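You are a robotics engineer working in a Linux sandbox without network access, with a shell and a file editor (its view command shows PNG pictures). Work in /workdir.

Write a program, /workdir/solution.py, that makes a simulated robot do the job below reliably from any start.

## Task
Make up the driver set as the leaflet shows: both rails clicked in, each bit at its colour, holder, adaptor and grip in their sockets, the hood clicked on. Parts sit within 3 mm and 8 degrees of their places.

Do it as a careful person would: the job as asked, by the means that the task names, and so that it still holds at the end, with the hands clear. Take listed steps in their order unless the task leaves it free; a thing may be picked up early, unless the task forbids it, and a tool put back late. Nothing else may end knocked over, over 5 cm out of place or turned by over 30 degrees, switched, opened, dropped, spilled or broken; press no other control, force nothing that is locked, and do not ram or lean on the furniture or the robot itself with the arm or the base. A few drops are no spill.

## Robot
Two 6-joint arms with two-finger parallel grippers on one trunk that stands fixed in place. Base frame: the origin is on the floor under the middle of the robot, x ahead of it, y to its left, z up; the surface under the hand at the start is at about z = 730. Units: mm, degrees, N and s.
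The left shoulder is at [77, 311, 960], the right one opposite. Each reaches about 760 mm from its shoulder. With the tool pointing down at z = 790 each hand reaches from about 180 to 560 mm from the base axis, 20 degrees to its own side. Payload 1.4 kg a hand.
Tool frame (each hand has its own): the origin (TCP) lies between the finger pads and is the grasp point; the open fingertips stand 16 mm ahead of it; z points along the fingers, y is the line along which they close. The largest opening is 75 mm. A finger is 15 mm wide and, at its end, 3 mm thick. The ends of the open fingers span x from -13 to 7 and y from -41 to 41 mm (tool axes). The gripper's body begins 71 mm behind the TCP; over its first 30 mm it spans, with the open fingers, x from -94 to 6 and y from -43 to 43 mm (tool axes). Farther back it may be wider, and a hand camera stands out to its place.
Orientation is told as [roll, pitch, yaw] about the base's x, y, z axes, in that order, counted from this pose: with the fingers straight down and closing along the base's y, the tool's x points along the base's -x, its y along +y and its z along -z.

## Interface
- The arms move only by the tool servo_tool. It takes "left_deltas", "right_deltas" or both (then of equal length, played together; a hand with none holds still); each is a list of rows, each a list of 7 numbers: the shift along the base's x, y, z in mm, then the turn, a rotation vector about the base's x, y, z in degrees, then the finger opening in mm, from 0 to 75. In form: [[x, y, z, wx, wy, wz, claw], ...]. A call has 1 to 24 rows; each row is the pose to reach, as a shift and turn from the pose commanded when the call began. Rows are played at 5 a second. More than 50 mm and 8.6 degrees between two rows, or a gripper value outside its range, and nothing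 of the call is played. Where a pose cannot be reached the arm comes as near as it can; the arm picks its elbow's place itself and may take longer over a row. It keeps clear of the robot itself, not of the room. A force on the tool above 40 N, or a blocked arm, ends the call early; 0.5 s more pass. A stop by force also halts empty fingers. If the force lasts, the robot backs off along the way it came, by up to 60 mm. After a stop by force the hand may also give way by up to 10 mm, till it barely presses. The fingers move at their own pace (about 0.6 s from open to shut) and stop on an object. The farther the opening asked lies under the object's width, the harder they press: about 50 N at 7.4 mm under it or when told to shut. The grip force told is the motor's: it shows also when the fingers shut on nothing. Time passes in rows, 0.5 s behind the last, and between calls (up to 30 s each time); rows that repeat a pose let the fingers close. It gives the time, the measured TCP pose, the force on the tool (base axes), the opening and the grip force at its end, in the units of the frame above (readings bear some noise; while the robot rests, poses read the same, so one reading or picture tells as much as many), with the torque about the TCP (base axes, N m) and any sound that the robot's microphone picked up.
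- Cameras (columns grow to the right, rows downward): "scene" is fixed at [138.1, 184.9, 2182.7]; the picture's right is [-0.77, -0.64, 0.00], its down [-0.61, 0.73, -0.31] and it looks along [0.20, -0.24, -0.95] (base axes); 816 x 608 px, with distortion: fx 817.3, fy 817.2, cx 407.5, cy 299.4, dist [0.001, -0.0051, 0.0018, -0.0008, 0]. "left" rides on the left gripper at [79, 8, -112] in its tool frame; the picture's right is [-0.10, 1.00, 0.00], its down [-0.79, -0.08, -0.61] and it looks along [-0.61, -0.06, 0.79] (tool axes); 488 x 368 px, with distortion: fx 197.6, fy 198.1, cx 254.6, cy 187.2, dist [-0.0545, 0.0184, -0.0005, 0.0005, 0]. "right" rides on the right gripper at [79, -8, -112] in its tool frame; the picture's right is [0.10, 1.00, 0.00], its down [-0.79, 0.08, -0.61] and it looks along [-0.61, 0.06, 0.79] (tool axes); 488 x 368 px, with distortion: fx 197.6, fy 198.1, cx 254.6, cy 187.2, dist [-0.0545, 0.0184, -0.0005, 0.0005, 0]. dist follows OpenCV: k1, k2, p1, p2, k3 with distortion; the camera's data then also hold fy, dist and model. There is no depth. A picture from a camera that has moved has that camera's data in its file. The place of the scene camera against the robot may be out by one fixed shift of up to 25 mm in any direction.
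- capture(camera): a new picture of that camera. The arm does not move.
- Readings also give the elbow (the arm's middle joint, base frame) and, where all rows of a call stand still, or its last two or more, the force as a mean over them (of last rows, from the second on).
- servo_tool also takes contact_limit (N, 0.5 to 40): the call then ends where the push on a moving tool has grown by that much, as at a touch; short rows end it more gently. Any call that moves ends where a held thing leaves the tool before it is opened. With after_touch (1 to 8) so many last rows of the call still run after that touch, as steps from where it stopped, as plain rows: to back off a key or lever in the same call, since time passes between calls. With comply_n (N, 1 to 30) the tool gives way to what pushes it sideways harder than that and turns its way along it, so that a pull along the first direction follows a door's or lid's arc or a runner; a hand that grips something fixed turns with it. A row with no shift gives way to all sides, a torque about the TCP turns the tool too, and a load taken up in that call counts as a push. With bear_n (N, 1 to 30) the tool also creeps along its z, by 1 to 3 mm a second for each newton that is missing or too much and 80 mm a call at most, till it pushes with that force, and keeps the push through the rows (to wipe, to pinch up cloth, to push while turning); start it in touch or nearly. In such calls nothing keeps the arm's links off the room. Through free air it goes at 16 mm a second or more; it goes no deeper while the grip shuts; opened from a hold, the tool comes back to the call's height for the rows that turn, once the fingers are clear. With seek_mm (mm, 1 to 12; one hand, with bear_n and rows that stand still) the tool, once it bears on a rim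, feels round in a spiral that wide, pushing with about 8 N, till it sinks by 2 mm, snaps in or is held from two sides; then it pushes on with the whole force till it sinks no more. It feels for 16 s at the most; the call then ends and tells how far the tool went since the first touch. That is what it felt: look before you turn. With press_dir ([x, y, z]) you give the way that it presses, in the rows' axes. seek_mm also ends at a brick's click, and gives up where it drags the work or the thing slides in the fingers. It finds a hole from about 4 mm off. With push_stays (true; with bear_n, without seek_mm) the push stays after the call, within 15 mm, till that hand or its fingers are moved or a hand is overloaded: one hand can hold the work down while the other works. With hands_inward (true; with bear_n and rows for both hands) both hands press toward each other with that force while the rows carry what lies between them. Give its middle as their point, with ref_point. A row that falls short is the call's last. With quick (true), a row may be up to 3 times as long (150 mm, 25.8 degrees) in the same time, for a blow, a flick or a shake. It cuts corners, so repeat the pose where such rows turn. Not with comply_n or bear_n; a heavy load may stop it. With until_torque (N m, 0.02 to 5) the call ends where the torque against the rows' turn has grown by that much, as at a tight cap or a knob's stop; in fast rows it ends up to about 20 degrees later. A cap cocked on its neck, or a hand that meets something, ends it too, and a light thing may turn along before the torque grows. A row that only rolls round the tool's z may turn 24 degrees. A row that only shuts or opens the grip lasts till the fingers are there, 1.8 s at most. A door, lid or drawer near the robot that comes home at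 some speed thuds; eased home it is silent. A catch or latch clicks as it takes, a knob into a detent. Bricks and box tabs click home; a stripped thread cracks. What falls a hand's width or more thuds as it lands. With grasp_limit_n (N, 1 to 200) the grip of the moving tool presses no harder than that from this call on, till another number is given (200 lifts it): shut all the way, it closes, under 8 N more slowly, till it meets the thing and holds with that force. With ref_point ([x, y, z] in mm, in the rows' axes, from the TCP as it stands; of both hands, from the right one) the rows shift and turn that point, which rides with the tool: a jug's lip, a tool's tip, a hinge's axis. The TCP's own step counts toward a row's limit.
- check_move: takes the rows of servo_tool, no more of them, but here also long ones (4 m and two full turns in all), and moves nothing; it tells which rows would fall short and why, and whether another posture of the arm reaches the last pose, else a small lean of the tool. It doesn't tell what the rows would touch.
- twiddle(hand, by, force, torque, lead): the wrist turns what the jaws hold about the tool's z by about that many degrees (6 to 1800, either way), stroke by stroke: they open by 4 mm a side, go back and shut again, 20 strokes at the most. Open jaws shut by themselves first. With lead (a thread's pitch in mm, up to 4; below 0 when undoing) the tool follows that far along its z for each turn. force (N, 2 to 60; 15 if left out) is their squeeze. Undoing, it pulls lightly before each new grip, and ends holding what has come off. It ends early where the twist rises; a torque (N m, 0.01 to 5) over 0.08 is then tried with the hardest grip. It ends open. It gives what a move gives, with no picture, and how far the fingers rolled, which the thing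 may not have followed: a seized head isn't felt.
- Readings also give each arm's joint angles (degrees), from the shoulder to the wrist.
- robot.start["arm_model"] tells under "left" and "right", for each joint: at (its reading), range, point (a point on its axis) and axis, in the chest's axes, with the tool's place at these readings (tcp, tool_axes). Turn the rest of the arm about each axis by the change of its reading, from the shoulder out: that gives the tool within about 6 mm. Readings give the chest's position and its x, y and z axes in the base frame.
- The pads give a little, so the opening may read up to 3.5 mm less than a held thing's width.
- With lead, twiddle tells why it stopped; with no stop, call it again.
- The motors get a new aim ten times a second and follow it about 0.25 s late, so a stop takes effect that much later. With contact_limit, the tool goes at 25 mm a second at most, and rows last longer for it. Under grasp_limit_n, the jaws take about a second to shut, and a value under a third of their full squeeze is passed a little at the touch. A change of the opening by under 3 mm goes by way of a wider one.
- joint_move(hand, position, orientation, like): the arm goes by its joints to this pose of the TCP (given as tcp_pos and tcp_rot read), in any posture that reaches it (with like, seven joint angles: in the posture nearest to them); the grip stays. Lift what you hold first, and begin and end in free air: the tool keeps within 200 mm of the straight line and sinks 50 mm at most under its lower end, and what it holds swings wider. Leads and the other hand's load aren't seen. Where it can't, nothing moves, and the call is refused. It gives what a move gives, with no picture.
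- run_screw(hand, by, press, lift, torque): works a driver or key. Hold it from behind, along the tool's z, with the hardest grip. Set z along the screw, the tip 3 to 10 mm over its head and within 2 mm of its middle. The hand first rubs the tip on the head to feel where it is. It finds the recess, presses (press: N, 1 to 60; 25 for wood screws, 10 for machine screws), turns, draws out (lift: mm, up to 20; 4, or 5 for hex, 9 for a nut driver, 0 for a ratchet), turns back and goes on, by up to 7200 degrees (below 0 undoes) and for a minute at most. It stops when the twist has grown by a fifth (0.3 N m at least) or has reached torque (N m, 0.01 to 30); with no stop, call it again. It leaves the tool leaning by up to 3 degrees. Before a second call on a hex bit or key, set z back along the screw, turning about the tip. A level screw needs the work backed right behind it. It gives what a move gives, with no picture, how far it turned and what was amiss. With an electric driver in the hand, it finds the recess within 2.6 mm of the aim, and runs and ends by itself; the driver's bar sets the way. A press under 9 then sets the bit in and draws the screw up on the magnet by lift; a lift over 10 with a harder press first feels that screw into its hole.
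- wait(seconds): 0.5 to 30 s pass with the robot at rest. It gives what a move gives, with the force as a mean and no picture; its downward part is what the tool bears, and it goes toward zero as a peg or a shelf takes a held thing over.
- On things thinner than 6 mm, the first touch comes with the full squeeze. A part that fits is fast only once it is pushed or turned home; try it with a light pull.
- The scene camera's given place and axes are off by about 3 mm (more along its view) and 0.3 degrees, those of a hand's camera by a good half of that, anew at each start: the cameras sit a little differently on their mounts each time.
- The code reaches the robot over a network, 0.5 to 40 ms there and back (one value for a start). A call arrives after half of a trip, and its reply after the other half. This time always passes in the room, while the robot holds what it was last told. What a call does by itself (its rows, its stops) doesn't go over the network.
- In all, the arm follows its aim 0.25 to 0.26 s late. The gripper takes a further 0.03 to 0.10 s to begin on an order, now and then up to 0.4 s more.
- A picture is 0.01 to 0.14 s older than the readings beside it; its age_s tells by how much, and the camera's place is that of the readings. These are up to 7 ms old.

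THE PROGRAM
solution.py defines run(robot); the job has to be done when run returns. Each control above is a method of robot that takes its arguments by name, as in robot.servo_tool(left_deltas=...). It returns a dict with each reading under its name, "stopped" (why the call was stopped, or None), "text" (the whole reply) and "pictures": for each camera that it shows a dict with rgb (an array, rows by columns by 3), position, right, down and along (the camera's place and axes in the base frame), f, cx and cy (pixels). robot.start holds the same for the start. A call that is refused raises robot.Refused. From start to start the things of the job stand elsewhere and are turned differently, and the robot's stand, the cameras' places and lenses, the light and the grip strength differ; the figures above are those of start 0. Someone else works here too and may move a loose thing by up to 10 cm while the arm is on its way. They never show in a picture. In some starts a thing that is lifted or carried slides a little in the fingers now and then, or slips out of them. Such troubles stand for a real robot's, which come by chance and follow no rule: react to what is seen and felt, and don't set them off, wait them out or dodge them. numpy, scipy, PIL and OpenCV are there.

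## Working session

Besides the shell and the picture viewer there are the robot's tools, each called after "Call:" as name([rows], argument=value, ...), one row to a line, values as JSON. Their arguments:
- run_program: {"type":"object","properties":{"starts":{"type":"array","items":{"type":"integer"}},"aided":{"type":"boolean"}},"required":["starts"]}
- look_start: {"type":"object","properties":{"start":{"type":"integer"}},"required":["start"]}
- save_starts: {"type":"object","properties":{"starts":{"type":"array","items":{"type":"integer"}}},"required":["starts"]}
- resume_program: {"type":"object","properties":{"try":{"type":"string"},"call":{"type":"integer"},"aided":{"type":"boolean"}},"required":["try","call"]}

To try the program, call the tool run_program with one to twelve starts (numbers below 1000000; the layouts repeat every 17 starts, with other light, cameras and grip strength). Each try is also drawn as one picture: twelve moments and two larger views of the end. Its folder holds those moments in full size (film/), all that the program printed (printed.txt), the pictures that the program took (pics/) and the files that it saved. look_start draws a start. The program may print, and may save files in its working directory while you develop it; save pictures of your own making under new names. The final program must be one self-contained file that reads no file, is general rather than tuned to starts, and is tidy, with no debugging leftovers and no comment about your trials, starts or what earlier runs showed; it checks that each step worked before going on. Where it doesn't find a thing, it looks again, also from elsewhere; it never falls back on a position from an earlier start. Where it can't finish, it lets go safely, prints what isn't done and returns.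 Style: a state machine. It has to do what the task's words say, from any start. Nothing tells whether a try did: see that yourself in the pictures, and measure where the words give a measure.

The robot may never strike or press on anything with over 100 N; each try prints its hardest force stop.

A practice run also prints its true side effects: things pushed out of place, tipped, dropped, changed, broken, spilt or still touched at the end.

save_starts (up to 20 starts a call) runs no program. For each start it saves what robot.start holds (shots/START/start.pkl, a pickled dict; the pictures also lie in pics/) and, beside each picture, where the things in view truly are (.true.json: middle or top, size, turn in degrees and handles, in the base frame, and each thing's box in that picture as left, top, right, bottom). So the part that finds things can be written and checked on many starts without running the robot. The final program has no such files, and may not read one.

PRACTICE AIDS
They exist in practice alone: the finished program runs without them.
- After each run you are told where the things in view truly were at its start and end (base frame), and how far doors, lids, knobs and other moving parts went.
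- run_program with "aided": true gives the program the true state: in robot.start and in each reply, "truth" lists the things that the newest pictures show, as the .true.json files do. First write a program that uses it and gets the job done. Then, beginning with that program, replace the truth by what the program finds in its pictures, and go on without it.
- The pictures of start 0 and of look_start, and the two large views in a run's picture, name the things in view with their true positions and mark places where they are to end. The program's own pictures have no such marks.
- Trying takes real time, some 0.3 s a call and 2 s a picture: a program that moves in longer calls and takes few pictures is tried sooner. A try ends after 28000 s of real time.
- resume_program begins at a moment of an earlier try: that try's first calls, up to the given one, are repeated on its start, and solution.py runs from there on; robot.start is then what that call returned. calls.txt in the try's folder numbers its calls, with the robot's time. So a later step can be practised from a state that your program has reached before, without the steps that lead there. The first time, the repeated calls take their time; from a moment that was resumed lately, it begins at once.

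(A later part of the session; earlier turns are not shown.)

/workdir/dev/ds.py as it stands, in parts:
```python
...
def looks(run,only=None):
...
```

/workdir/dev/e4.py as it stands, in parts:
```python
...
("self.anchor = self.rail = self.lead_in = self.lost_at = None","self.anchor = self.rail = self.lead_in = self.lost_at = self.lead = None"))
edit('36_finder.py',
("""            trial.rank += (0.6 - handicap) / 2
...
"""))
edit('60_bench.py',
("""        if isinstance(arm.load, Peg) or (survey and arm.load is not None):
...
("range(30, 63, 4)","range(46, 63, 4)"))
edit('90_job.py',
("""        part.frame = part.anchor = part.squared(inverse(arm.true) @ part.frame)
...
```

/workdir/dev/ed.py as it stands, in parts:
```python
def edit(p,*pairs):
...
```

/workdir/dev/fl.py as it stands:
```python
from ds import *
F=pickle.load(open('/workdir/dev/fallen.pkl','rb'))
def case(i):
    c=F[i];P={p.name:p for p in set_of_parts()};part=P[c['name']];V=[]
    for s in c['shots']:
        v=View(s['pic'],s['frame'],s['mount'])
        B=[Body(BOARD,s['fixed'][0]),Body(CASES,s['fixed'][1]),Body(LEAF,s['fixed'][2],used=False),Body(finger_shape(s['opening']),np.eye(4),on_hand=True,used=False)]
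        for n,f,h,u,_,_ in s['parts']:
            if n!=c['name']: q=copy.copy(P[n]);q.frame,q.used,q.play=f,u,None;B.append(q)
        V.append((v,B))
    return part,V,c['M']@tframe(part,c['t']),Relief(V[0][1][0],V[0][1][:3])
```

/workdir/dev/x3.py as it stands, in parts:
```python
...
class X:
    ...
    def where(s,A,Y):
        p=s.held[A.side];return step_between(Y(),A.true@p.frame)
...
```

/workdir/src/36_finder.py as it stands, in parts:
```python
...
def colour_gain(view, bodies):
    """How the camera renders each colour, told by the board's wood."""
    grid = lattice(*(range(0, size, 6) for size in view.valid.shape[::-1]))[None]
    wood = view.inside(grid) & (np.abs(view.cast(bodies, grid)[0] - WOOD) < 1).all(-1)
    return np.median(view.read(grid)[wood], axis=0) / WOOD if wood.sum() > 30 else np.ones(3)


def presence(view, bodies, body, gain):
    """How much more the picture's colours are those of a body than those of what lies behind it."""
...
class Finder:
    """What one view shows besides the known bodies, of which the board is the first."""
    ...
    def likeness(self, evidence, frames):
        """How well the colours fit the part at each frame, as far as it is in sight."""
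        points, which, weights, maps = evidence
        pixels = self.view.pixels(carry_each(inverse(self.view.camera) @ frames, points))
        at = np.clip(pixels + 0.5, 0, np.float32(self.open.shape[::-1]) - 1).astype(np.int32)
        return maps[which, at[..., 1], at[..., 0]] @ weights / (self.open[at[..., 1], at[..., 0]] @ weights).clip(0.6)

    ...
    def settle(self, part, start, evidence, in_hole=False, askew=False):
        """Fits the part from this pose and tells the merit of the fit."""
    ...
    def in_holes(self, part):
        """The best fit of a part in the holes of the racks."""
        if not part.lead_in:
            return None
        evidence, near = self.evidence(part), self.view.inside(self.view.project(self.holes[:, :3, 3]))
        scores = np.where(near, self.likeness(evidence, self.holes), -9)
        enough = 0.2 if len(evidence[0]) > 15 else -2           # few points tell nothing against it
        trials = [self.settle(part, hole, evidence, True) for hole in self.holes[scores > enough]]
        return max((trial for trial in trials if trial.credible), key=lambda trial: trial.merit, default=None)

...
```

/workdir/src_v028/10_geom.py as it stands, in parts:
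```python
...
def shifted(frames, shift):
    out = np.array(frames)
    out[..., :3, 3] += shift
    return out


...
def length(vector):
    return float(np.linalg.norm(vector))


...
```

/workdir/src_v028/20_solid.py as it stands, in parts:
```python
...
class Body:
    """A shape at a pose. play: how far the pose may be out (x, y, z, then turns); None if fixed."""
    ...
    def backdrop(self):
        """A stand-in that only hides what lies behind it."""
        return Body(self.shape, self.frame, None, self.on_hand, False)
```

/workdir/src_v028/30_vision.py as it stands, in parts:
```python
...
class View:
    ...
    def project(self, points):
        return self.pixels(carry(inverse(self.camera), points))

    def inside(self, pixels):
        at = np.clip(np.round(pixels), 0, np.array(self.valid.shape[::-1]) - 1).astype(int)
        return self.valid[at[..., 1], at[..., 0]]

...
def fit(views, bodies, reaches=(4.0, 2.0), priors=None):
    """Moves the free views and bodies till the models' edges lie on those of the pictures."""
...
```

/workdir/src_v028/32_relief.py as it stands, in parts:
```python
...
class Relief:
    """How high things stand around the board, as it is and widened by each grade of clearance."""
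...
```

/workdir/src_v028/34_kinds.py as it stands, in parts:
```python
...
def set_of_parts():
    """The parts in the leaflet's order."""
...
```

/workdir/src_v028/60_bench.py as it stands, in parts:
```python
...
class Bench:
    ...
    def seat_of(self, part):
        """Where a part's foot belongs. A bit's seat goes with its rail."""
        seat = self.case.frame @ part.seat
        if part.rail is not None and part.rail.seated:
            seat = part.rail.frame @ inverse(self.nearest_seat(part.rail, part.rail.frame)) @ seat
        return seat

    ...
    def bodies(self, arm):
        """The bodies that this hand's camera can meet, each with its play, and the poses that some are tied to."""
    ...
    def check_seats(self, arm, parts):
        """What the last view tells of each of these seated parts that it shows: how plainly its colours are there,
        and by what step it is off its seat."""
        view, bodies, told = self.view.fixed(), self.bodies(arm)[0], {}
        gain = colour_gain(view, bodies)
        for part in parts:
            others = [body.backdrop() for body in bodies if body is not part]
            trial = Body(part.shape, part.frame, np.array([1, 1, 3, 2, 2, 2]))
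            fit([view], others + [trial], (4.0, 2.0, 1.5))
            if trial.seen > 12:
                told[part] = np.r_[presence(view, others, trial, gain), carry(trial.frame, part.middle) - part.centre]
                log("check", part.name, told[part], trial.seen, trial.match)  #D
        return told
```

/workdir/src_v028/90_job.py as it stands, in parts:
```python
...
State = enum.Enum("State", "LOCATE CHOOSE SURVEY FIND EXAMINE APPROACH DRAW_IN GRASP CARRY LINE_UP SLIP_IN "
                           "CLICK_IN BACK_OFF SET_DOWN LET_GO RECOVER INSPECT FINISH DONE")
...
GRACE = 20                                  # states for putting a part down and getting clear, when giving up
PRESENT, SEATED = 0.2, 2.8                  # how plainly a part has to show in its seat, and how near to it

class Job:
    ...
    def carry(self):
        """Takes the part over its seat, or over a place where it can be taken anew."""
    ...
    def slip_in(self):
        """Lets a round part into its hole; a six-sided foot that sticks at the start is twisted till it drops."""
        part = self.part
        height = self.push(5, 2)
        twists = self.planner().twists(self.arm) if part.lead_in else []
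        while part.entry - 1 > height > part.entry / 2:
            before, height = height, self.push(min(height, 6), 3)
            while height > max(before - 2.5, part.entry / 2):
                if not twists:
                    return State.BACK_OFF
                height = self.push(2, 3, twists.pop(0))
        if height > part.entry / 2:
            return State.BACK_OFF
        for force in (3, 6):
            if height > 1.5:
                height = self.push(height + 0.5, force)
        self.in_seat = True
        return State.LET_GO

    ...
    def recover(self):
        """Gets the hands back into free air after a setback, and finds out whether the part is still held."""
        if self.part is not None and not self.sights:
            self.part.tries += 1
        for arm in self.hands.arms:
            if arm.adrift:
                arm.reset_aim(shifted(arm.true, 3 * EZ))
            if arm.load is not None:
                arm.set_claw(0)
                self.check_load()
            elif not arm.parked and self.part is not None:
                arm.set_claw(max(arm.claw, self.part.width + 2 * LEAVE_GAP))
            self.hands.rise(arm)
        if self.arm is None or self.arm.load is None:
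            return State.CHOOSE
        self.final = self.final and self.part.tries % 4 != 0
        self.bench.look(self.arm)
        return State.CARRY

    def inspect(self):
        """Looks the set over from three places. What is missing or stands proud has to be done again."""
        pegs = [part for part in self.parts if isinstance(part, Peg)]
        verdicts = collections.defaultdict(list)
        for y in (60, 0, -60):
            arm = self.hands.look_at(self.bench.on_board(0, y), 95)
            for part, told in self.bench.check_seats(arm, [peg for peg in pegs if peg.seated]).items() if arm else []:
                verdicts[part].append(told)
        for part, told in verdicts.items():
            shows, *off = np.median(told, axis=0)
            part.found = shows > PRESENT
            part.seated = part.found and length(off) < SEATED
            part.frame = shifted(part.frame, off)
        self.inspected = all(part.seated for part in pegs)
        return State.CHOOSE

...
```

```bash
cd /workdir; . dev/env.sh; python3 - <<'E'
from ed import edit
edit('36_finder.py',
('''        """The best fit of a part in the holes of the racks."""
        if not part.lead_in:
            return None
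        evidence, near = self.evidence(part), self.view.inside(self.view.project(self.holes[:, :3, 3]))
        scores = np.where(near, self.likeness(evidence, self.holes), -9)
        enough = 0.2 if len(evidence[0]) > 15 else -2           # few points tell nothing against it
        trials = [self.settle(part, hole, evidence, True) for hole in self.holes[scores > enough]]
''','''        """The best fit of a part in the holes of the racks, or of a block that has fallen in its own seat."""
        if not part.lead_in and (isinstance(part, Peg) or part.lost_at is None):
            return None
        holes = self.holes if part.lead_in else (self.bodies[1].frame @ part.seat)[None]
        evidence, near = self.evidence(part), self.view.inside(self.view.project(holes[:, :3, 3]))
        scores = np.where(near, self.likeness(evidence, holes), -9)
        enough = 0.2 if len(evidence[0]) > 15 else -2           # few points tell nothing against it
        trials = [self.settle(part, hole, evidence, True) for hole in holes[scores > enough]]
'''))
edit('60_bench.py',
('''        """What the last view tells of each of these seated parts that it shows: how plainly its colours are there,
        and by what step it is off its seat."""''','''        """What the last view tells of each of these parts' seats that it shows: how plainly the part's colours are
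        there, and by what step it is off."""'''),
('''            trial = Body(part.shape, part.frame, np.array([1, 1, 3, 2, 2, 2]))''','''            seat = self.seat_of(part)
            trial = Body(part.shape, seat, np.array([1, 1, 3, 2, 2, 2]))'''),
('''                told[part] = np.r_[presence(view, others, trial, gain), carry(trial.frame, part.middle) - part.centre]''',
'''                off = carry(trial.frame, part.middle) - carry(seat, part.middle)
                told[part] = np.r_[presence(view, others, trial, gain), off]'''))
edit('90_job.py',
('''        while part.entry - 1 > height > part.entry / 2:''','''        mouth = part.entry + (0.7 if self.probe else -1)         # at first it has to be plainly in the hole
        while mouth > height > part.entry / 2:'''),
('''        if self.arm is None or self.arm.load is None:
            return State.CHOOSE''','''        if self.arm is None or self.arm.load is None:
            return State.INSPECT if isinstance(self.part, Peg) and self.part.frame is None else State.CHOOSE'''),
('''        """Looks the set over from three places. What is missing or stands proud has to be done again."""''',
'''        """Looks the set over from three places. What is missing or stands proud has to be done again; a part that
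        has slipped may have fallen into its seat."""'''),
('''            for part, told in self.bench.check_seats(arm, [peg for peg in pegs if peg.seated]).items() if arm else []:''',
'''            expected = [peg for peg in pegs if peg.seated or (peg is self.part and not peg.found)]
            for part, told in self.bench.check_seats(arm, expected).items() if arm else []:'''),
('''            part.found = shows > PRESENT
            part.seated = part.found and length(off) < SEATED
            part.frame = shifted(part.frame, off)
''','''            if shows > PRESENT:
                part.frame, part.found = shifted(self.bench.seat_of(part), off), True
            elif part.seated:
                part.found = False
            part.seated = shows > PRESENT and length(off) < SEATED
'''))
E
cat > t74.py <<'E'
# presence of a peg at its seat after each drop
from fl import *
for i,c in enumerate(F):
    part,V,T,g=case(i)
    if len(V)<5: continue
    R=[]
    for v,B in V:
        seat=B[1].frame@part.seat;t=Body(part.shape,seat,np.array([1,1,3,2,2,2]));O=[b.backdrop() for b in B]
        fit([v],O+[t],(4,2,1.5))
        if t.seen>12: R.append(np.r_[presence(v,O,t,colour_gain(v,B)),carry(t.frame,part.middle)-carry(seat,part.middle),t.match])
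    if R: print(i,c['name'],len(R),np.median(R,axis=0),'true',(carry(T,part.middle)-carry(seat,part.middle)).round(),c['t'].get('tilt'))
E
python3 t74.py
cat > t75.py <<'E'
from ds import *
for s,v,B,K,T in looks('029_start34',range(1324,1345)):
    P={p.name:p for p in set_of_parts()};h=P['hood'];h.lost_at=1;KK=[]
    for n,f,hh,u,_,_ in s['parts']:
        if n!='hood': q=copy.copy(P[n]);q.frame,q.used,q.play=f,u,None;KK.append(q)
    f=Finder(v,B+KK,Relief(B[0],B[:3]));ev=f.evidence(h);seat=B[1].frame@h.seat;t=f.settle(h,seat,ev,True)
    print(s['n'],f.likeness(ev,seat[None]),len(ev[0]),'%.2f %.2f n%d sight %.2f reach %d'%(t.match,t.merit,t.seen,t.sight,t.reach),t.credible,f.in_holes(h) is not None)
E
python3 t75.py
```

```text
0 orange bit 7 [ 1.68 -0.05 -0.24  0.56  0.82] true [1. 0. 0.] 0
5 adaptor 6 [ 1.68 -0.33 -0.33  0.43  0.67] true [-1. -1. -0.] 0
6 grip 7 [ 1.   -0.49  0.08  1.82  0.74] true [0. 0. 0.] 0
7 orange bit 7 [-0.98 -0.2  -0.5   0.16  0.21] true [-19. -14. -18.] 105
9 purple bit 2 [-1.26 -0.35 -0.29  1.06  0.19] true [ 59. 256. -20.] 114
11 white bit 1 [ 0.4  -0.06 -0.07 -0.61  0.25] true [ 60. 244. -27.] 90
13 orange bit 7 [-0.8   0.07 -0.11  0.96  0.15] true [ 4. 11. 10.] 27
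17 green bit 7 [-1.17 -0.01 -0.62 -0.44  0.26] true [-111.   36.  -32.] 111
24 adaptor 6 [-0.27 -0.3  -0.02  0.14  0.28] true [  5. -78.  -9.] 61
25 red bit 7 [-1.18 -0.33 -0.09 -1.48  0.17] true [-23.  31. -22.] 110
26 orange bit 7 [-0.99 -0.27 -0.17 -0.78  0.19] true [-22. -24. -21.] 90
27 yellow bit 7 [-0.8  -0.13  0.   -0.45  0.18] true [-219.  -90.  -37.] 90
30 pink bit 1 [-0.31  0.23  0.38 -1.38  0.18] true [ -6. 316. -19.] 117
33 orange bit 6 [0.37 0.3  0.11 0.41 0.25] true [-0.  1.  0.] 0
34 green bit 2 [-1.12 -0.14  0.07 -1.08  0.14] true [ -6. 285. -19.] 118
35 holder 4 [ 0.28 -0.28 -0.12 -0.98  0.34] true [ -19. -298.   -6.] 6
36 grip 7 [ 0.8   0.55 -0.14  0.11  0.78] true [1. 0. 0.] 0
37 red bit 1 [-1.42 -0.66 -0.1   0.3   0.19] true [ 28. 182.   6.] 0
39 holder 2 [ 0.06 -0.92  0.02 -1.37  0.28] true [ -25. -296.    2.] 19
40 adaptor 7 [-0.28 -0.05  0.09  0.14  0.23] true [-116.   -5.  -32.] 90
1326 [0.35] 72 0.64 0.82 n182 sight 0.95 reach 186 True True
1328 [0.16] 72 0.65 0.72 n161 sight 0.86 reach 198 True False
1330 [0.27] 72 0.81 0.92 n138 sight 0.68 reach 231 False False
1332 [0.25] 72 0.65 0.77 n212 sight 0.97 reach 185 True True
1334 [-0.01] 72 0.41 0.41 n182 sight 0.68 reach 144 False False
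1336 [0.16] 72 0.52 0.60 n179 sight 0.87 reach 175 False False
1338 [0.18] 72 0.58 0.64 n72 sight 0.36 reach 150 False False
1340 [0.47] 72 0.67 0.90 n75 sight 0.60 reach 268 False False
1342 [0.29] 72 0.80 0.94 n163 sight 0.97 reach 244 True True
1344 [0.34] 72 0.83 0.99 n75 sight 0.46 reach 246 False False
```

```bash
cd /workdir; cat runs/028_start{21,22,24,25,30,31,46,65}/out.txt | grep " check " | sed -E 's/ bit//; s/[][]//g' | awk '{n=$3; p[n]=p[n]" "$4; m[n]=m[n]" "$NF} END{for(n in p) print n, p[n], "|", m[n]}' | python3 -c "
import sys,numpy as np
for l in sys.stdin:
    n,*r=l.split();k=r.index('|');p=np.array(r[:k],float);m=np.array(r[k+1:],float);print(n,len(p),'pres',np.percentile(p,[0,10,50]).round(2),'match',np.percentile(m,[0,10,50]).round(2))"
```

```text
orange 34 pres [1.01 1.6  1.7 ] match [0.66 0.79 0.86]
purple 34 pres [1.18 1.25 1.6 ] match [0.59 0.68 0.83]
red 30 pres [0.65 0.89 1.23] match [0.63 0.7  0.82]
white 31 pres [-0.12  0.86  1.5 ] match [0.46 0.59 0.83]
yellow 35 pres [0.68 1.36 1.7 ] match [0.65 0.78 0.87]
adaptor 32 pres [1.37 1.42 1.75] match [0.49 0.54 0.7 ]
pink 34 pres [1.21 1.41 1.7 ] match [0.61 0.67 0.84]
holder 32 pres [0.5  0.88 1.25] match [0.27 0.35 0.58]
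grip 31 pres [0.66 0.71 1.13] match [0.38 0.61 0.77]
blue 35 pres [0.81 0.93 1.29] match [0.65 0.73 0.83]
green 35 pres [0.9  0.99 1.33] match [0.66 0.71 0.85]
```

```bash
cd /workdir; . dev/env.sh; python3 - <<'E'
from ed import edit
edit('60_bench.py',
('''how plainly the part's colours are
        there, and by what step it is off."""''','''how plainly the part's colours and
        edges are there, and by what step it is off."""'''),
('''np.r_[presence(view, others, trial, gain), off]''','''np.r_[presence(view, others, trial, gain) + trial.match, off]'''))
edit('90_job.py',('PRESENT, SEATED = 0.2, 2.8','PRESENT, SEATED = 0.9, 2.8'))
edit('36_finder.py',('enough = 0.2 if len(evidence[0]) > 15 else -2           # few','enough = 0.2 if part.lead_in and len(evidence[0]) > 15 else -2          # few'))
E
cd ..; echo 'dict()' > dev/var.txt; echo 'dict(setbacks=10,calls=1500,real=3500)' > dev/limit.txt; python3 build.py; cd dev; cat t17.py | head -30
```

```text
2479 lines
# plans on the true layouts
from lib import *
from t7 import truth
import hooks;hooks.S['quiet']=True
TN={'rail':'bit rail','holder':'silver bit holder','adaptor':'gold socket adaptor','grip':'stubby grip','hood':'clear hood'}
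def tname(p): return TN.get(p.name,p.name.replace(' bit',' collar bit'))
class R:
    def __init__(s,st): s.start=st
def setup(s,flip=1):
    st=pickle.load(open(f'/workdir/shots/{s}/start.pkl','rb'));B=Bench();c=CASE[s]+(740,);T=truth(s)
    B.board.frame=B.case.frame=pose(c);lf=[t for t in T if 'leaf' in t['name']];B.leaflet.frame=pose((c[0]+225,c[1],730));B.ground=Relief(B.board,[B.board,B.case,B.leaflet])
    for p in B.parts:
        t=[t for t in T if t['name']==tname(p)]
        if not t: print('no',p.name);continue
        t=t[0];T.remove(t);tilt=t.get('tilt',0)
        ax=turn(EZ*t['yaw'])@(turn(EX*tilt*(flip if tilt>45 else 1)) if isinstance(p,Block) else turn(EY*tilt))
        if 0<tilt<45 and ax[0,2]<0: ax=turn(EZ*t['yaw'])@turn(-EX*tilt)
        p.frame=pose(np.array(t['centre'])-ax@p.middle,ax);p.found=True;p.keyed=bool(p.lead_in) and p.name!='adaptor'
        if p.keyed: p.frame=pose(p.frame[:3,3],turn(-90*EZ))
    return B,[Arm(R(st),k) for k in('left','right')]
def desc(T): return 'l%d t%d'%(np.degrees(np.arctan2(-T[2,0],-T[2,2])),np.degrees(np.arcsin(T[2,1])))
if __name__=='__main__':
  for s in eval(sys.argv[1]):
    B,arms=setup(s,int(sys.argv[2]) if len(sys.argv)>2 else 1);out=[];t0=time.time()
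    for p in B.parts:
        if p.frame is None: continue
        o=p.name[:3]+':'
        for k in range(5):
            P=Planner(B,arms,p);r=P.pick()
            if not r: o+='NO PICK';break
```

Call:
run_program(starts=[51,52,54,55,57,59,61,62,66,67], aided=true)

```text
start 51: the program ran to its end; ended at 810 s after 527 calls; force stops 0; side effects: none; picture: runs/030_start51/film.png
truly, at the start (base frame, mm): red collar bit middle [560.0, 130.0, 765.0], turned -90.0 degrees; orange collar bit middle [500.0, 90.0, 765.0], turned -90.0 degrees; yellow collar bit middle [560.0, 50.0, 765.0], turned -90.0 degrees; green collar bit middle [500.0, 170.0, 765.0], turned -90.0 degrees; blue collar bit middle [500.0, 50.0, 765.0], turned -90.0 degrees; purple collar bit middle [560.0, 90.0, 765.0], turned -90.0 degrees; pink collar bit middle [500.0, 130.0, 765.0], turned -90.0 degrees; white collar bit middle [560.0, 170.0, 765.0], turned -90.0 degrees; silver bit holder middle [485.0, -365.0, 767.0], turned -90.0 degrees; gold socket adaptor middle [499.0, -265.0, 762.0], turned 141.0 degrees; stubby grip middle [502.0, -405.0, 765.0], turned -43.0 degrees; bit rail middle [679.0, -61.0, 747.0], turned 165.0 degrees; bit rail middle [694.0, -204.0, 747.0], turned 148.0 degrees; clear hood middle [657.0, -386.0, 770.0], turned -97.0 degrees; blue plug middle [508.0, 572.0, 736.0], turned -90.0 degrees; driver case middle [520.0, -130.0, 749.0], turned -90.0 degrees
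truly, at the end (base frame, mm): red collar bit middle [526.0, -50.0, 773.0], turned -150.0 degrees; orange collar bit middle [526.0, -72.0, 773.0], turned -93.0 degrees; yellow collar bit middle [526.0, -94.0, 773.0], turned -30.0 degrees; green collar bit middle [526.0, -116.0, 773.0], turned -29.0 degrees; blue collar bit middle [526.0, -144.0, 773.0], turned -29.0 degrees; purple collar bit middle [526.0, -166.0, 773.0], turned -30.0 degrees; pink collar bit middle [526.0, -188.0, 773.0], turned -30.0 degrees; white collar bit middle [526.0, -210.0, 773.0], turned 90.0 degrees; silver bit holder middle [502.0, -70.0, 773.0], turned -149.0 degrees; gold socket adaptor middle [502.0, -130.0, 768.0], turned -162.0 degrees; stubby grip middle [502.0, -190.0, 771.0], turned 47.0 degrees; bit rail middle [526.0, -83.0, 753.0], turned -90.0 degrees; bit rail middle [526.0, -177.0, 753.0], turned -90.0 degrees; clear hood middle [514.0, -130.0, 776.0], turned 90.0 degrees; blue plug middle [508.0, 572.0, 736.0], turned -90.0 degrees; driver case middle [519.0, -130.0, 749.0], turned -90.0 degrees
The set is made up.

start 52: the program ran to its end; ended at 672 s after 455 calls; force stops 0; side effects: none; picture: runs/030_start52/film.png
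truly, at the start (base frame, mm): red collar bit middle [510.0, 180.0, 765.0], turned -90.0 degrees; orange collar bit middle [450.0, 140.0, 765.0], turned -90.0 degrees; yellow collar bit middle [510.0, 100.0, 765.0], turned -90.0 degrees; green collar bit middle [450.0, 220.0, 765.0], turned -90.0 degrees; blue collar bit middle [450.0, 100.0, 765.0], turned -90.0 degrees; purple collar bit middle [510.0, 140.0, 765.0], turned -90.0 degrees; pink collar bit middle [450.0, 180.0, 765.0], turned -90.0 degrees; white collar bit middle [510.0, 220.0, 765.0], turned -90.0 degrees; silver bit holder middle [435.0, -315.0, 767.0], turned -90.0 degrees; gold socket adaptor middle [356.0, -278.0, 752.0], turned -84.0 degrees; stubby grip middle [412.0, -364.0, 765.0], turned 132.0 degrees; bit rail middle [645.0, -58.0, 747.0], turned 115.0 degrees; bit rail middle [594.0, -197.0, 747.0], turned 99.0 degrees; clear hood middle [530.0, -335.0, 770.0], turned -90.0 degrees; driver case middle [470.0, -80.0, 749.0], turned -90.0 degrees; driver set board middle [510.0, -80.0, 742.0], turned -90.0 degrees
truly, at the end (base frame, mm): red collar bit middle [476.0, 0.0, 773.0], turned 151.0 degrees; orange collar bit middle [476.0, -22.0, 773.0], turned -91.0 degrees; yellow collar bit middle [476.0, -44.0, 773.0], turned -90.0 degrees; green collar bit middle [476.0, -66.0, 773.0], turned -90.0 degrees; blue collar bit middle [476.0, -94.0, 773.0], turned -30.0 degrees; purple collar bit middle [476.0, -116.0, 773.0], turned -29.0 degrees; pink collar bit middle [476.0, -138.0, 773.0], turned -91.0 degrees; white collar bit middle [476.0, -159.0, 773.0], turned -29.0 degrees; silver bit holder middle [452.0, -20.0, 773.0], turned 150.0 degrees; gold socket adaptor middle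 [452.0, -80.0, 768.0], turned -36.0 degrees; stubby grip middle [453.0, -140.0, 771.0], turned -161.0 degrees; bit rail middle [476.0, -33.0, 753.0], turned 90.0 degrees; bit rail middle [476.0, -127.0, 753.0], turned -90.0 degrees; clear hood middle [464.0, -80.0, 776.0], turned 90.0 degrees; blue plug middle [458.0, 622.0, 736.0], turned -90.0 degrees
The set is made up.

start 54: the program ran to its end; ended at 632 s after 432 calls; force stops 0; side effects: none; picture: runs/030_start54/film.png
truly, at the start (base frame, mm): red collar bit middle [510.0, 130.0, 765.0], turned -90.0 degrees; orange collar bit middle [450.0, 90.0, 765.0], turned -90.0 degrees; yellow collar bit middle [510.0, 50.0, 765.0], turned -90.0 degrees; green collar bit middle [450.0, 170.0, 765.0], turned -90.0 degrees; blue collar bit middle [450.0, 50.0, 765.0], turned -90.0 degrees; purple collar bit middle [510.0, 90.0, 765.0], turned -90.0 degrees; pink collar bit middle [450.0, 130.0, 765.0], turned -90.0 degrees; white collar bit middle [510.0, 170.0, 765.0], turned -90.0 degrees; silver bit holder middle [435.0, -365.0, 767.0], turned -90.0 degrees; gold socket adaptor middle [400.0, -343.0, 762.0], turned 88.0 degrees; stubby grip middle [394.0, -467.0, 765.0], turned 48.0 degrees; bit rail middle [573.0, -48.0, 747.0], turned -105.0 degrees; bit rail middle [627.0, -194.0, 747.0], turned -168.0 degrees; clear hood middle [578.0, -400.0, 770.0], turned 150.0 degrees; driver case middle [470.0, -130.0, 749.0], turned -90.0 degrees; driver set board middle [510.0, -130.0, 742.0], turned -90.0 degrees
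truly, at the end (base frame, mm): red collar bit middle [477.0, -51.0, 773.0], turned -150.0 degrees; orange collar bit middle [476.0, -73.0, 773.0], turned -89.0 degrees; yellow collar bit middle [476.0, -95.0, 773.0], turned -30.0 degrees; green collar bit middle [476.0, -117.0, 773.0], turned -29.0 degrees; blue collar bit middle [477.0, -145.0, 773.0], turned -29.0 degrees; purple collar bit middle [477.0, -167.0, 773.0], turned -28.0 degrees; pink collar bit middle [477.0, -189.0, 773.0], turned -30.0 degrees; white collar bit middle [477.0, -211.0, 773.0], turned -150.0 degrees; silver bit holder middle [453.0, -71.0, 773.0], turned -30.0 degrees; gold socket adaptor middle [453.0, -131.0, 768.0], turned 79.0 degrees; stubby grip middle [453.0, -191.0, 771.0], turned 138.0 degrees; bit rail middle [477.0, -178.0, 753.0], turned -90.0 degrees; bit rail middle [476.0, -84.0, 753.0], turned -90.0 degrees; clear hood middle [465.0, -131.0, 776.0], turned -89.0 degrees; blue plug middle [458.0, 572.0, 736.0], turned -90.0 degrees; driver case middle [470.0, -131.0, 749.0], turned -90.0 degrees
The set is made up.

start 55: the program ran to its end; ended at 890 s after 621 calls; force stops 0; side effects: none; picture: runs/030_start55/film.png
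truly, at the start (base frame, mm): red collar bit middle [510.0, 180.0, 765.0], turned -90.0 degrees; orange collar bit middle [450.0, 140.0, 765.0], turned -90.0 degrees; yellow collar bit middle [510.0, 100.0, 765.0], turned -90.0 degrees; green collar bit middle [450.0, 220.0, 765.0], turned -90.0 degrees; blue collar bit middle [450.0, 100.0, 765.0], turned -90.0 degrees; purple collar bit middle [510.0, 140.0, 765.0], turned -90.0 degrees; pink collar bit middle [450.0, 180.0, 765.0], turned -90.0 degrees; white collar bit middle [510.0, 220.0, 765.0], turned -90.0 degrees; silver bit holder middle [435.0, -315.0, 767.0], turned -90.0 degrees; gold socket adaptor middle [405.0, -264.0, 762.0], turned -170.0 degrees; stubby grip middle [365.0, -507.0, 740.0], turned 1.0 degrees; bit rail middle [570.0, -20.0, 747.0], turned -90.0 degrees; bit rail middle [639.0, -223.0, 747.0], turned 40.0 degrees; clear hood middle [503.0, -445.0, 770.0], turned 83.0 degrees; driver case middle [470.0, -80.0, 749.0], turned -90.0 degrees; driver set board middle [510.0, -80.0, 742.0], turned -90.0 degrees
truly, at the end (base frame, mm): red collar bit middle [476.0, 1.0, 773.0], turned 150.0 degrees; orange collar bit middle [476.0, -21.0, 773.0], turned -91.0 degrees; yellow collar bit middle [476.0, -43.0, 773.0], turned -91.0 degrees; green collar bit middle [476.0, -65.0, 773.0], turned -90.0 degrees; blue collar bit middle [476.0, -94.0, 773.0], turned -89.0 degrees; purple collar bit middle [476.0, -116.0, 773.0], turned -29.0 degrees; pink collar bit middle [476.0, -138.0, 773.0], turned -90.0 degrees; white collar bit middle [476.0, -160.0, 773.0], turned -151.0 degrees; silver bit holder middle [452.0, -19.0, 773.0], turned -150.0 degrees; gold socket adaptor middle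 [452.0, -79.0, 768.0], turned -96.0 degrees; stubby grip middle [452.0, -140.0, 771.0], turned 7.0 degrees; bit rail middle [476.0, -32.0, 753.0], turned -90.0 degrees; bit rail middle [476.0, -126.0, 753.0], turned 90.0 degrees; clear hood middle [464.0, -79.0, 776.0], turned -90.0 degrees; blue plug middle [458.0, 622.0, 736.0], turned -90.0 degrees
The set is made up.

start 57: the program ran to its end; ended at 623 s after 431 calls; force stops 0; side effects: none; picture: runs/030_start57/film.png
truly, at the start (base frame, mm): red collar bit middle [510.0, 130.0, 765.0], turned -90.0 degrees; orange collar bit middle [450.0, 90.0, 765.0], turned -90.0 degrees; yellow collar bit middle [510.0, 50.0, 765.0], turned -90.0 degrees; green collar bit middle [450.0, 170.0, 765.0], turned -90.0 degrees; blue collar bit middle [450.0, 50.0, 765.0], turned -90.0 degrees; purple collar bit middle [510.0, 90.0, 765.0], turned -90.0 degrees; pink collar bit middle [450.0, 130.0, 765.0], turned -90.0 degrees; white collar bit middle [510.0, 170.0, 765.0], turned -90.0 degrees; silver bit holder middle [435.0, -365.0, 767.0], turned -90.0 degrees; gold socket adaptor middle [375.0, -226.0, 762.0], turned -145.0 degrees; stubby grip middle [476.0, -443.0, 765.0], turned 98.0 degrees; bit rail middle [599.0, 26.0, 747.0], turned 125.0 degrees; bit rail middle [596.0, -180.0, 747.0], turned 165.0 degrees; clear hood middle [530.0, -385.0, 770.0], turned -90.0 degrees; driver case middle [470.0, -130.0, 749.0], turned -90.0 degrees; driver set board middle [510.0, -130.0, 742.0], turned -90.0 degrees
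truly, at the end (base frame, mm): red collar bit middle [476.0, -51.0, 773.0], turned 150.0 degrees; orange collar bit middle [476.0, -73.0, 773.0], turned -29.0 degrees; yellow collar bit middle [476.0, -95.0, 773.0], turned -29.0 degrees; green collar bit middle [476.0, -117.0, 773.0], turned -29.0 degrees; blue collar bit middle [476.0, -145.0, 773.0], turned -29.0 degrees; purple collar bit middle [476.0, -167.0, 773.0], turned -30.0 degrees; pink collar bit middle [476.0, -189.0, 773.0], turned -30.0 degrees; white collar bit middle [476.0, -211.0, 773.0], turned -150.0 degrees; silver bit holder middle [452.0, -71.0, 773.0], turned -31.0 degrees; gold socket adaptor middle [452.0, -131.0, 768.0], turned -92.0 degrees; stubby grip middle [453.0, -190.0, 771.0], turned 87.0 degrees; bit rail middle [476.0, -84.0, 753.0], turned 90.0 degrees; bit rail middle [476.0, -178.0, 753.0], turned -90.0 degrees; clear hood middle [464.0, -131.0, 776.0], turned 90.0 degrees; blue plug middle [458.0, 572.0, 736.0], turned -90.0 degrees; driver case middle [469.0, -131.0, 749.0], turned -90.0 degrees
The set is made up.

start 59: the program ran to its end; ended at 654 s after 296 calls; force stops 0; side effects: none; picture: runs/030_start59/film.png
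truly, at the start (base frame, mm): red collar bit middle [510.0, 180.0, 765.0], turned -90.0 degrees; orange collar bit middle [450.0, 140.0, 765.0], turned -90.0 degrees; yellow collar bit middle [510.0, 100.0, 765.0], turned -90.0 degrees; green collar bit middle [450.0, 220.0, 765.0], turned -90.0 degrees; blue collar bit middle [450.0, 100.0, 765.0], turned -90.0 degrees; purple collar bit middle [510.0, 140.0, 765.0], turned -90.0 degrees; pink collar bit middle [450.0, 180.0, 765.0], turned -90.0 degrees; white collar bit middle [510.0, 220.0, 765.0], turned -90.0 degrees; silver bit holder middle [435.0, -315.0, 767.0], turned -90.0 degrees; gold socket adaptor middle [457.0, -231.0, 762.0], turned -36.0 degrees; stubby grip middle [379.0, -408.0, 765.0], turned 50.0 degrees; bit rail middle [673.0, -21.0, 738.0], turned -92.0 degrees; bit rail middle [605.0, -118.0, 747.0], turned -56.0 degrees; clear hood middle [530.0, -335.0, 770.0], turned -90.0 degrees; driver case middle [470.0, -80.0, 749.0], turned -90.0 degrees; driver set board middle [510.0, -80.0, 742.0], turned -90.0 degrees
truly, at the end (base frame, mm): red collar bit middle [510.0, 180.0, 765.0], turned -90.0 degrees; orange collar bit middle [450.0, 140.0, 765.0], turned -90.0 degrees; yellow collar bit middle [510.0, 100.0, 765.0], turned -90.0 degrees; green collar bit middle [450.0, 220.0, 765.0], turned -90.0 degrees; blue collar bit middle [450.0, 100.0, 765.0], turned -90.0 degrees; purple collar bit middle [510.0, 140.0, 765.0], turned -90.0 degrees; pink collar bit middle [450.0, 180.0, 765.0], turned -90.0 degrees; white collar bit middle [510.0, 220.0, 765.0], turned -90.0 degrees; silver bit holder middle [435.0, -315.0, 767.0], turned -90.0 degrees; gold socket adaptor middle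 [457.0, -231.0, 762.0], turned -36.0 degrees; stubby grip middle [379.0, -408.0, 765.0], turned 50.0 degrees; bit rail middle [570.0, -115.0, 747.0], turned 2.0 degrees; bit rail middle [477.0, -33.0, 753.0], turned 90.0 degrees; clear hood middle [530.0, -335.0, 770.0], turned -90.0 degrees; blue plug middle [458.0, 622.0, 736.0], turned -90.0 degrees
Not in place: rail, red bit, orange bit, yellow bit, green bit, blue bit, purple bit, pink bit, white bit, holder, adaptor, grip, hood

start 61: the program ran to its end; ended at 758 s after 520 calls; force stops 0; side effects: none; picture: runs/030_start61/film.png
truly, at the start (base frame, mm): red collar bit middle [510.0, 230.0, 765.0], turned -90.0 degrees; orange collar bit middle [450.0, 190.0, 765.0], turned -90.0 degrees; yellow collar bit middle [510.0, 150.0, 765.0], turned -90.0 degrees; green collar bit middle [450.0, 270.0, 765.0], turned -90.0 degrees; blue collar bit middle [450.0, 150.0, 765.0], turned -90.0 degrees; purple collar bit middle [510.0, 190.0, 765.0], turned -90.0 degrees; pink collar bit middle [450.0, 230.0, 765.0], turned -90.0 degrees; white collar bit middle [510.0, 270.0, 765.0], turned -90.0 degrees; silver bit holder middle [435.0, -265.0, 767.0], turned -90.0 degrees; gold socket adaptor middle [414.0, -212.0, 762.0], turned 146.0 degrees; stubby grip middle [485.0, -425.0, 765.0], turned 3.0 degrees; bit rail middle [638.0, 40.0, 747.0], turned 0.0 degrees; bit rail middle [619.0, -193.0, 747.0], turned 94.0 degrees; clear hood middle [596.0, -338.0, 770.0], turned 2.0 degrees; blue plug middle [458.0, 672.0, 736.0], turned -90.0 degrees
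truly, at the end (base frame, mm): red collar bit middle [477.0, 50.0, 773.0], turned 90.0 degrees; orange collar bit middle [476.0, 28.0, 773.0], turned -91.0 degrees; yellow collar bit middle [476.0, 6.0, 773.0], turned -90.0 degrees; green collar bit middle [476.0, -16.0, 773.0], turned -90.0 degrees; blue collar bit middle [477.0, -44.0, 773.0], turned -152.0 degrees; purple collar bit middle [476.0, -66.0, 773.0], turned 150.0 degrees; pink collar bit middle [476.0, -88.0, 773.0], turned -92.0 degrees; white collar bit middle [476.0, -110.0, 773.0], turned 89.0 degrees; silver bit holder middle [452.0, 30.0, 773.0], turned -30.0 degrees; gold socket adaptor middle [452.0, -30.0, 768.0], turned 156.0 degrees; stubby grip middle [453.0, -90.0, 771.0], turned 52.0 degrees; bit rail middle [476.0, 17.0, 753.0], turned -90.0 degrees; bit rail middle [476.0, -77.0, 753.0], turned 90.0 degrees; clear hood middle [464.0, -30.0, 776.0], turned 90.0 degrees; blue plug middle [458.0, 672.0, 736.0], turned -90.0 degrees
The set is made up.

start 62: the program ran to its end; ended at 608 s after 419 calls; force stops 0; side effects: none; picture: runs/030_start62/film.png
truly, at the start (base frame, mm): red collar bit middle [510.0, 280.0, 765.0], turned -90.0 degrees; orange collar bit middle [450.0, 240.0, 765.0], turned -90.0 degrees; yellow collar bit middle [510.0, 200.0, 765.0], turned -90.0 degrees; green collar bit middle [450.0, 320.0, 765.0], turned -90.0 degrees; blue collar bit middle [450.0, 200.0, 765.0], turned -90.0 degrees; purple collar bit middle [510.0, 240.0, 765.0], turned -90.0 degrees; pink collar bit middle [450.0, 280.0, 765.0], turned -90.0 degrees; white collar bit middle [510.0, 320.0, 765.0], turned -90.0 degrees; silver bit holder middle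 [435.0, -215.0, 767.0], turned -90.0 degrees; gold socket adaptor middle [391.0, -97.0, 762.0], turned 104.0 degrees; stubby grip middle [389.0, -304.0, 765.0], turned -168.0 degrees; bit rail middle [572.0, 124.0, 747.0], turned -132.0 degrees; bit rail middle [593.0, -62.0, 747.0], turned -22.0 degrees; clear hood middle [556.0, -258.0, 770.0], turned -49.0 degrees; driver case middle [470.0, 20.0, 749.0], turned -90.0 degrees; driver set board middle [510.0, 20.0, 742.0], turned -90.0 degrees
truly, at the end (base frame, mm): red collar bit middle [476.0, 100.0, 773.0], turned -148.0 degrees; orange collar bit middle [476.0, 78.0, 773.0], turned 89.0 degrees; yellow collar bit middle [477.0, 56.0, 773.0], turned 151.0 degrees; green collar bit middle [477.0, 34.0, 773.0], turned 151.0 degrees; blue collar bit middle [476.0, 6.0, 773.0], turned -89.0 degrees; purple collar bit middle [476.0, -16.0, 773.0], turned 151.0 degrees; pink collar bit middle [476.0, -38.0, 773.0], turned -90.0 degrees; white collar bit middle [476.0, -60.0, 773.0], turned 149.0 degrees; silver bit holder middle [452.0, 80.0, 773.0], turned -30.0 degrees; gold socket adaptor middle [452.0, 20.0, 768.0], turned 143.0 degrees; stubby grip middle [452.0, -40.0, 771.0], turned -121.0 degrees; bit rail middle [476.0, 67.0, 753.0], turned 90.0 degrees; bit rail middle [476.0, -27.0, 753.0], turned -90.0 degrees; clear hood middle [464.0, 20.0, 776.0], turned 90.0 degrees
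The set is made up.

start 66: the program ran to its end; ended at 938 s after 553 calls; force stops 0; side effects: none; picture: runs/030_start66/film.png
truly, at the start (base frame, mm): red collar bit middle [510.0, 130.0, 765.0], turned -90.0 degrees; orange collar bit middle [450.0, 90.0, 765.0], turned -90.0 degrees; yellow collar bit middle [510.0, 50.0, 765.0], turned -90.0 degrees; green collar bit middle [450.0, 170.0, 765.0], turned -90.0 degrees; blue collar bit middle [450.0, 50.0, 765.0], turned -90.0 degrees; purple collar bit middle [510.0, 90.0, 765.0], turned -90.0 degrees; pink collar bit middle [450.0, 130.0, 765.0], turned -90.0 degrees; white collar bit middle [510.0, 170.0, 765.0], turned -90.0 degrees; silver bit holder middle [435.0, -365.0, 767.0], turned -90.0 degrees; gold socket adaptor middle [477.0, -288.0, 762.0], turned -147.0 degrees; stubby grip middle [390.0, -457.0, 765.0], turned 102.0 degrees; bit rail middle [643.0, -64.0, 747.0], turned -132.0 degrees; bit rail middle [663.0, -157.0, 743.0], turned 104.0 degrees; clear hood middle [596.0, -366.0, 770.0], turned 66.0 degrees; driver case middle [470.0, -130.0, 749.0], turned -90.0 degrees; driver set board middle [510.0, -130.0, 742.0], turned -90.0 degrees
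truly, at the end (base frame, mm): red collar bit middle [476.0, -51.0, 773.0], turned -29.0 degrees; orange collar bit middle [476.0, -73.0, 773.0], turned -90.0 degrees; yellow collar bit middle [477.0, -95.0, 773.0], turned -30.0 degrees; green collar bit middle [476.0, -117.0, 773.0], turned -30.0 degrees; blue collar bit middle [476.0, -145.0, 773.0], turned -29.0 degrees; purple collar bit middle [476.0, -167.0, 773.0], turned -30.0 degrees; pink collar bit middle [476.0, -189.0, 773.0], turned -30.0 degrees; white collar bit middle [476.0, -211.0, 773.0], turned -31.0 degrees; silver bit holder middle [452.0, -71.0, 773.0], turned -30.0 degrees; gold socket adaptor middle [452.0, -131.0, 768.0], turned 143.0 degrees; stubby grip middle [453.0, -191.0, 771.0], turned -169.0 degrees; bit rail middle [476.0, -178.0, 753.0], turned -90.0 degrees; bit rail middle [476.0, -84.0, 753.0], turned 90.0 degrees; clear hood middle [464.0, -131.0, 776.0], turned 90.0 degrees; blue plug middle [458.0, 572.0, 736.0], turned -90.0 degrees; driver case middle [469.0, -131.0, 749.0], turned -90.0 degrees
The set is made up.

start 67: the program ran to its end; ended at 728 s after 503 calls; force stops 0; side effects: none; picture: runs/030_start67/film.png
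truly, at the start (base frame, mm): red collar bit middle [510.0, 280.0, 765.0], turned -90.0 degrees; orange collar bit middle [450.0, 240.0, 765.0], turned -90.0 degrees; yellow collar bit middle [510.0, 200.0, 765.0], turned -90.0 degrees; green collar bit middle [450.0, 320.0, 765.0], turned -90.0 degrees; blue collar bit middle [450.0, 200.0, 765.0], turned -90.0 degrees; purple collar bit middle [510.0, 240.0, 765.0], turned -90.0 degrees; pink collar bit middle [450.0, 280.0, 765.0], turned -90.0 degrees; white collar bit middle [510.0, 320.0, 765.0], turned -90.0 degrees; silver bit holder middle [435.0, -215.0, 767.0], turned -90.0 degrees; gold socket adaptor middle [405.0, -183.0, 762.0], turned 144.0 degrees; stubby grip middle [480.0, -302.0, 765.0], turned -69.0 degrees; bit rail middle [630.0, 47.0, 747.0], turned -61.0 degrees; bit rail middle [585.0, -111.0, 747.0], turned 129.0 degrees; clear hood middle [590.0, -268.0, 770.0], turned 84.0 degrees; driver case middle [470.0, 20.0, 749.0], turned -90.0 degrees; driver set board middle [510.0, 20.0, 742.0], turned -90.0 degrees
truly, at the end (base frame, mm): red collar bit middle [476.0, 100.0, 773.0], turned 88.0 degrees; orange collar bit middle [476.0, 78.0, 773.0], turned 89.0 degrees; yellow collar bit middle [476.0, 56.0, 773.0], turned 151.0 degrees; green collar bit middle [476.0, 34.0, 773.0], turned -91.0 degrees; blue collar bit middle [476.0, 6.0, 773.0], turned -31.0 degrees; purple collar bit middle [476.0, -16.0, 773.0], turned 150.0 degrees; pink collar bit middle [476.0, -38.0, 773.0], turned -91.0 degrees; white collar bit middle [476.0, -60.0, 773.0], turned 148.0 degrees; silver bit holder middle [452.0, 80.0, 773.0], turned -29.0 degrees; gold socket adaptor middle [452.0, 20.0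, 768.0], turned 32.0 degrees; stubby grip middle [453.0, -41.0, 771.0], turned -20.0 degrees; bit rail middle [476.0, 67.0, 753.0], turned -90.0 degrees; bit rail middle [476.0, -27.0, 753.0], turned -90.0 degrees; clear hood middle [464.0, 20.0, 776.0], turned 90.0 degrees; blue plug middle [458.0, 722.0, 736.0], turned -90.0 degrees
The set is made up.
```

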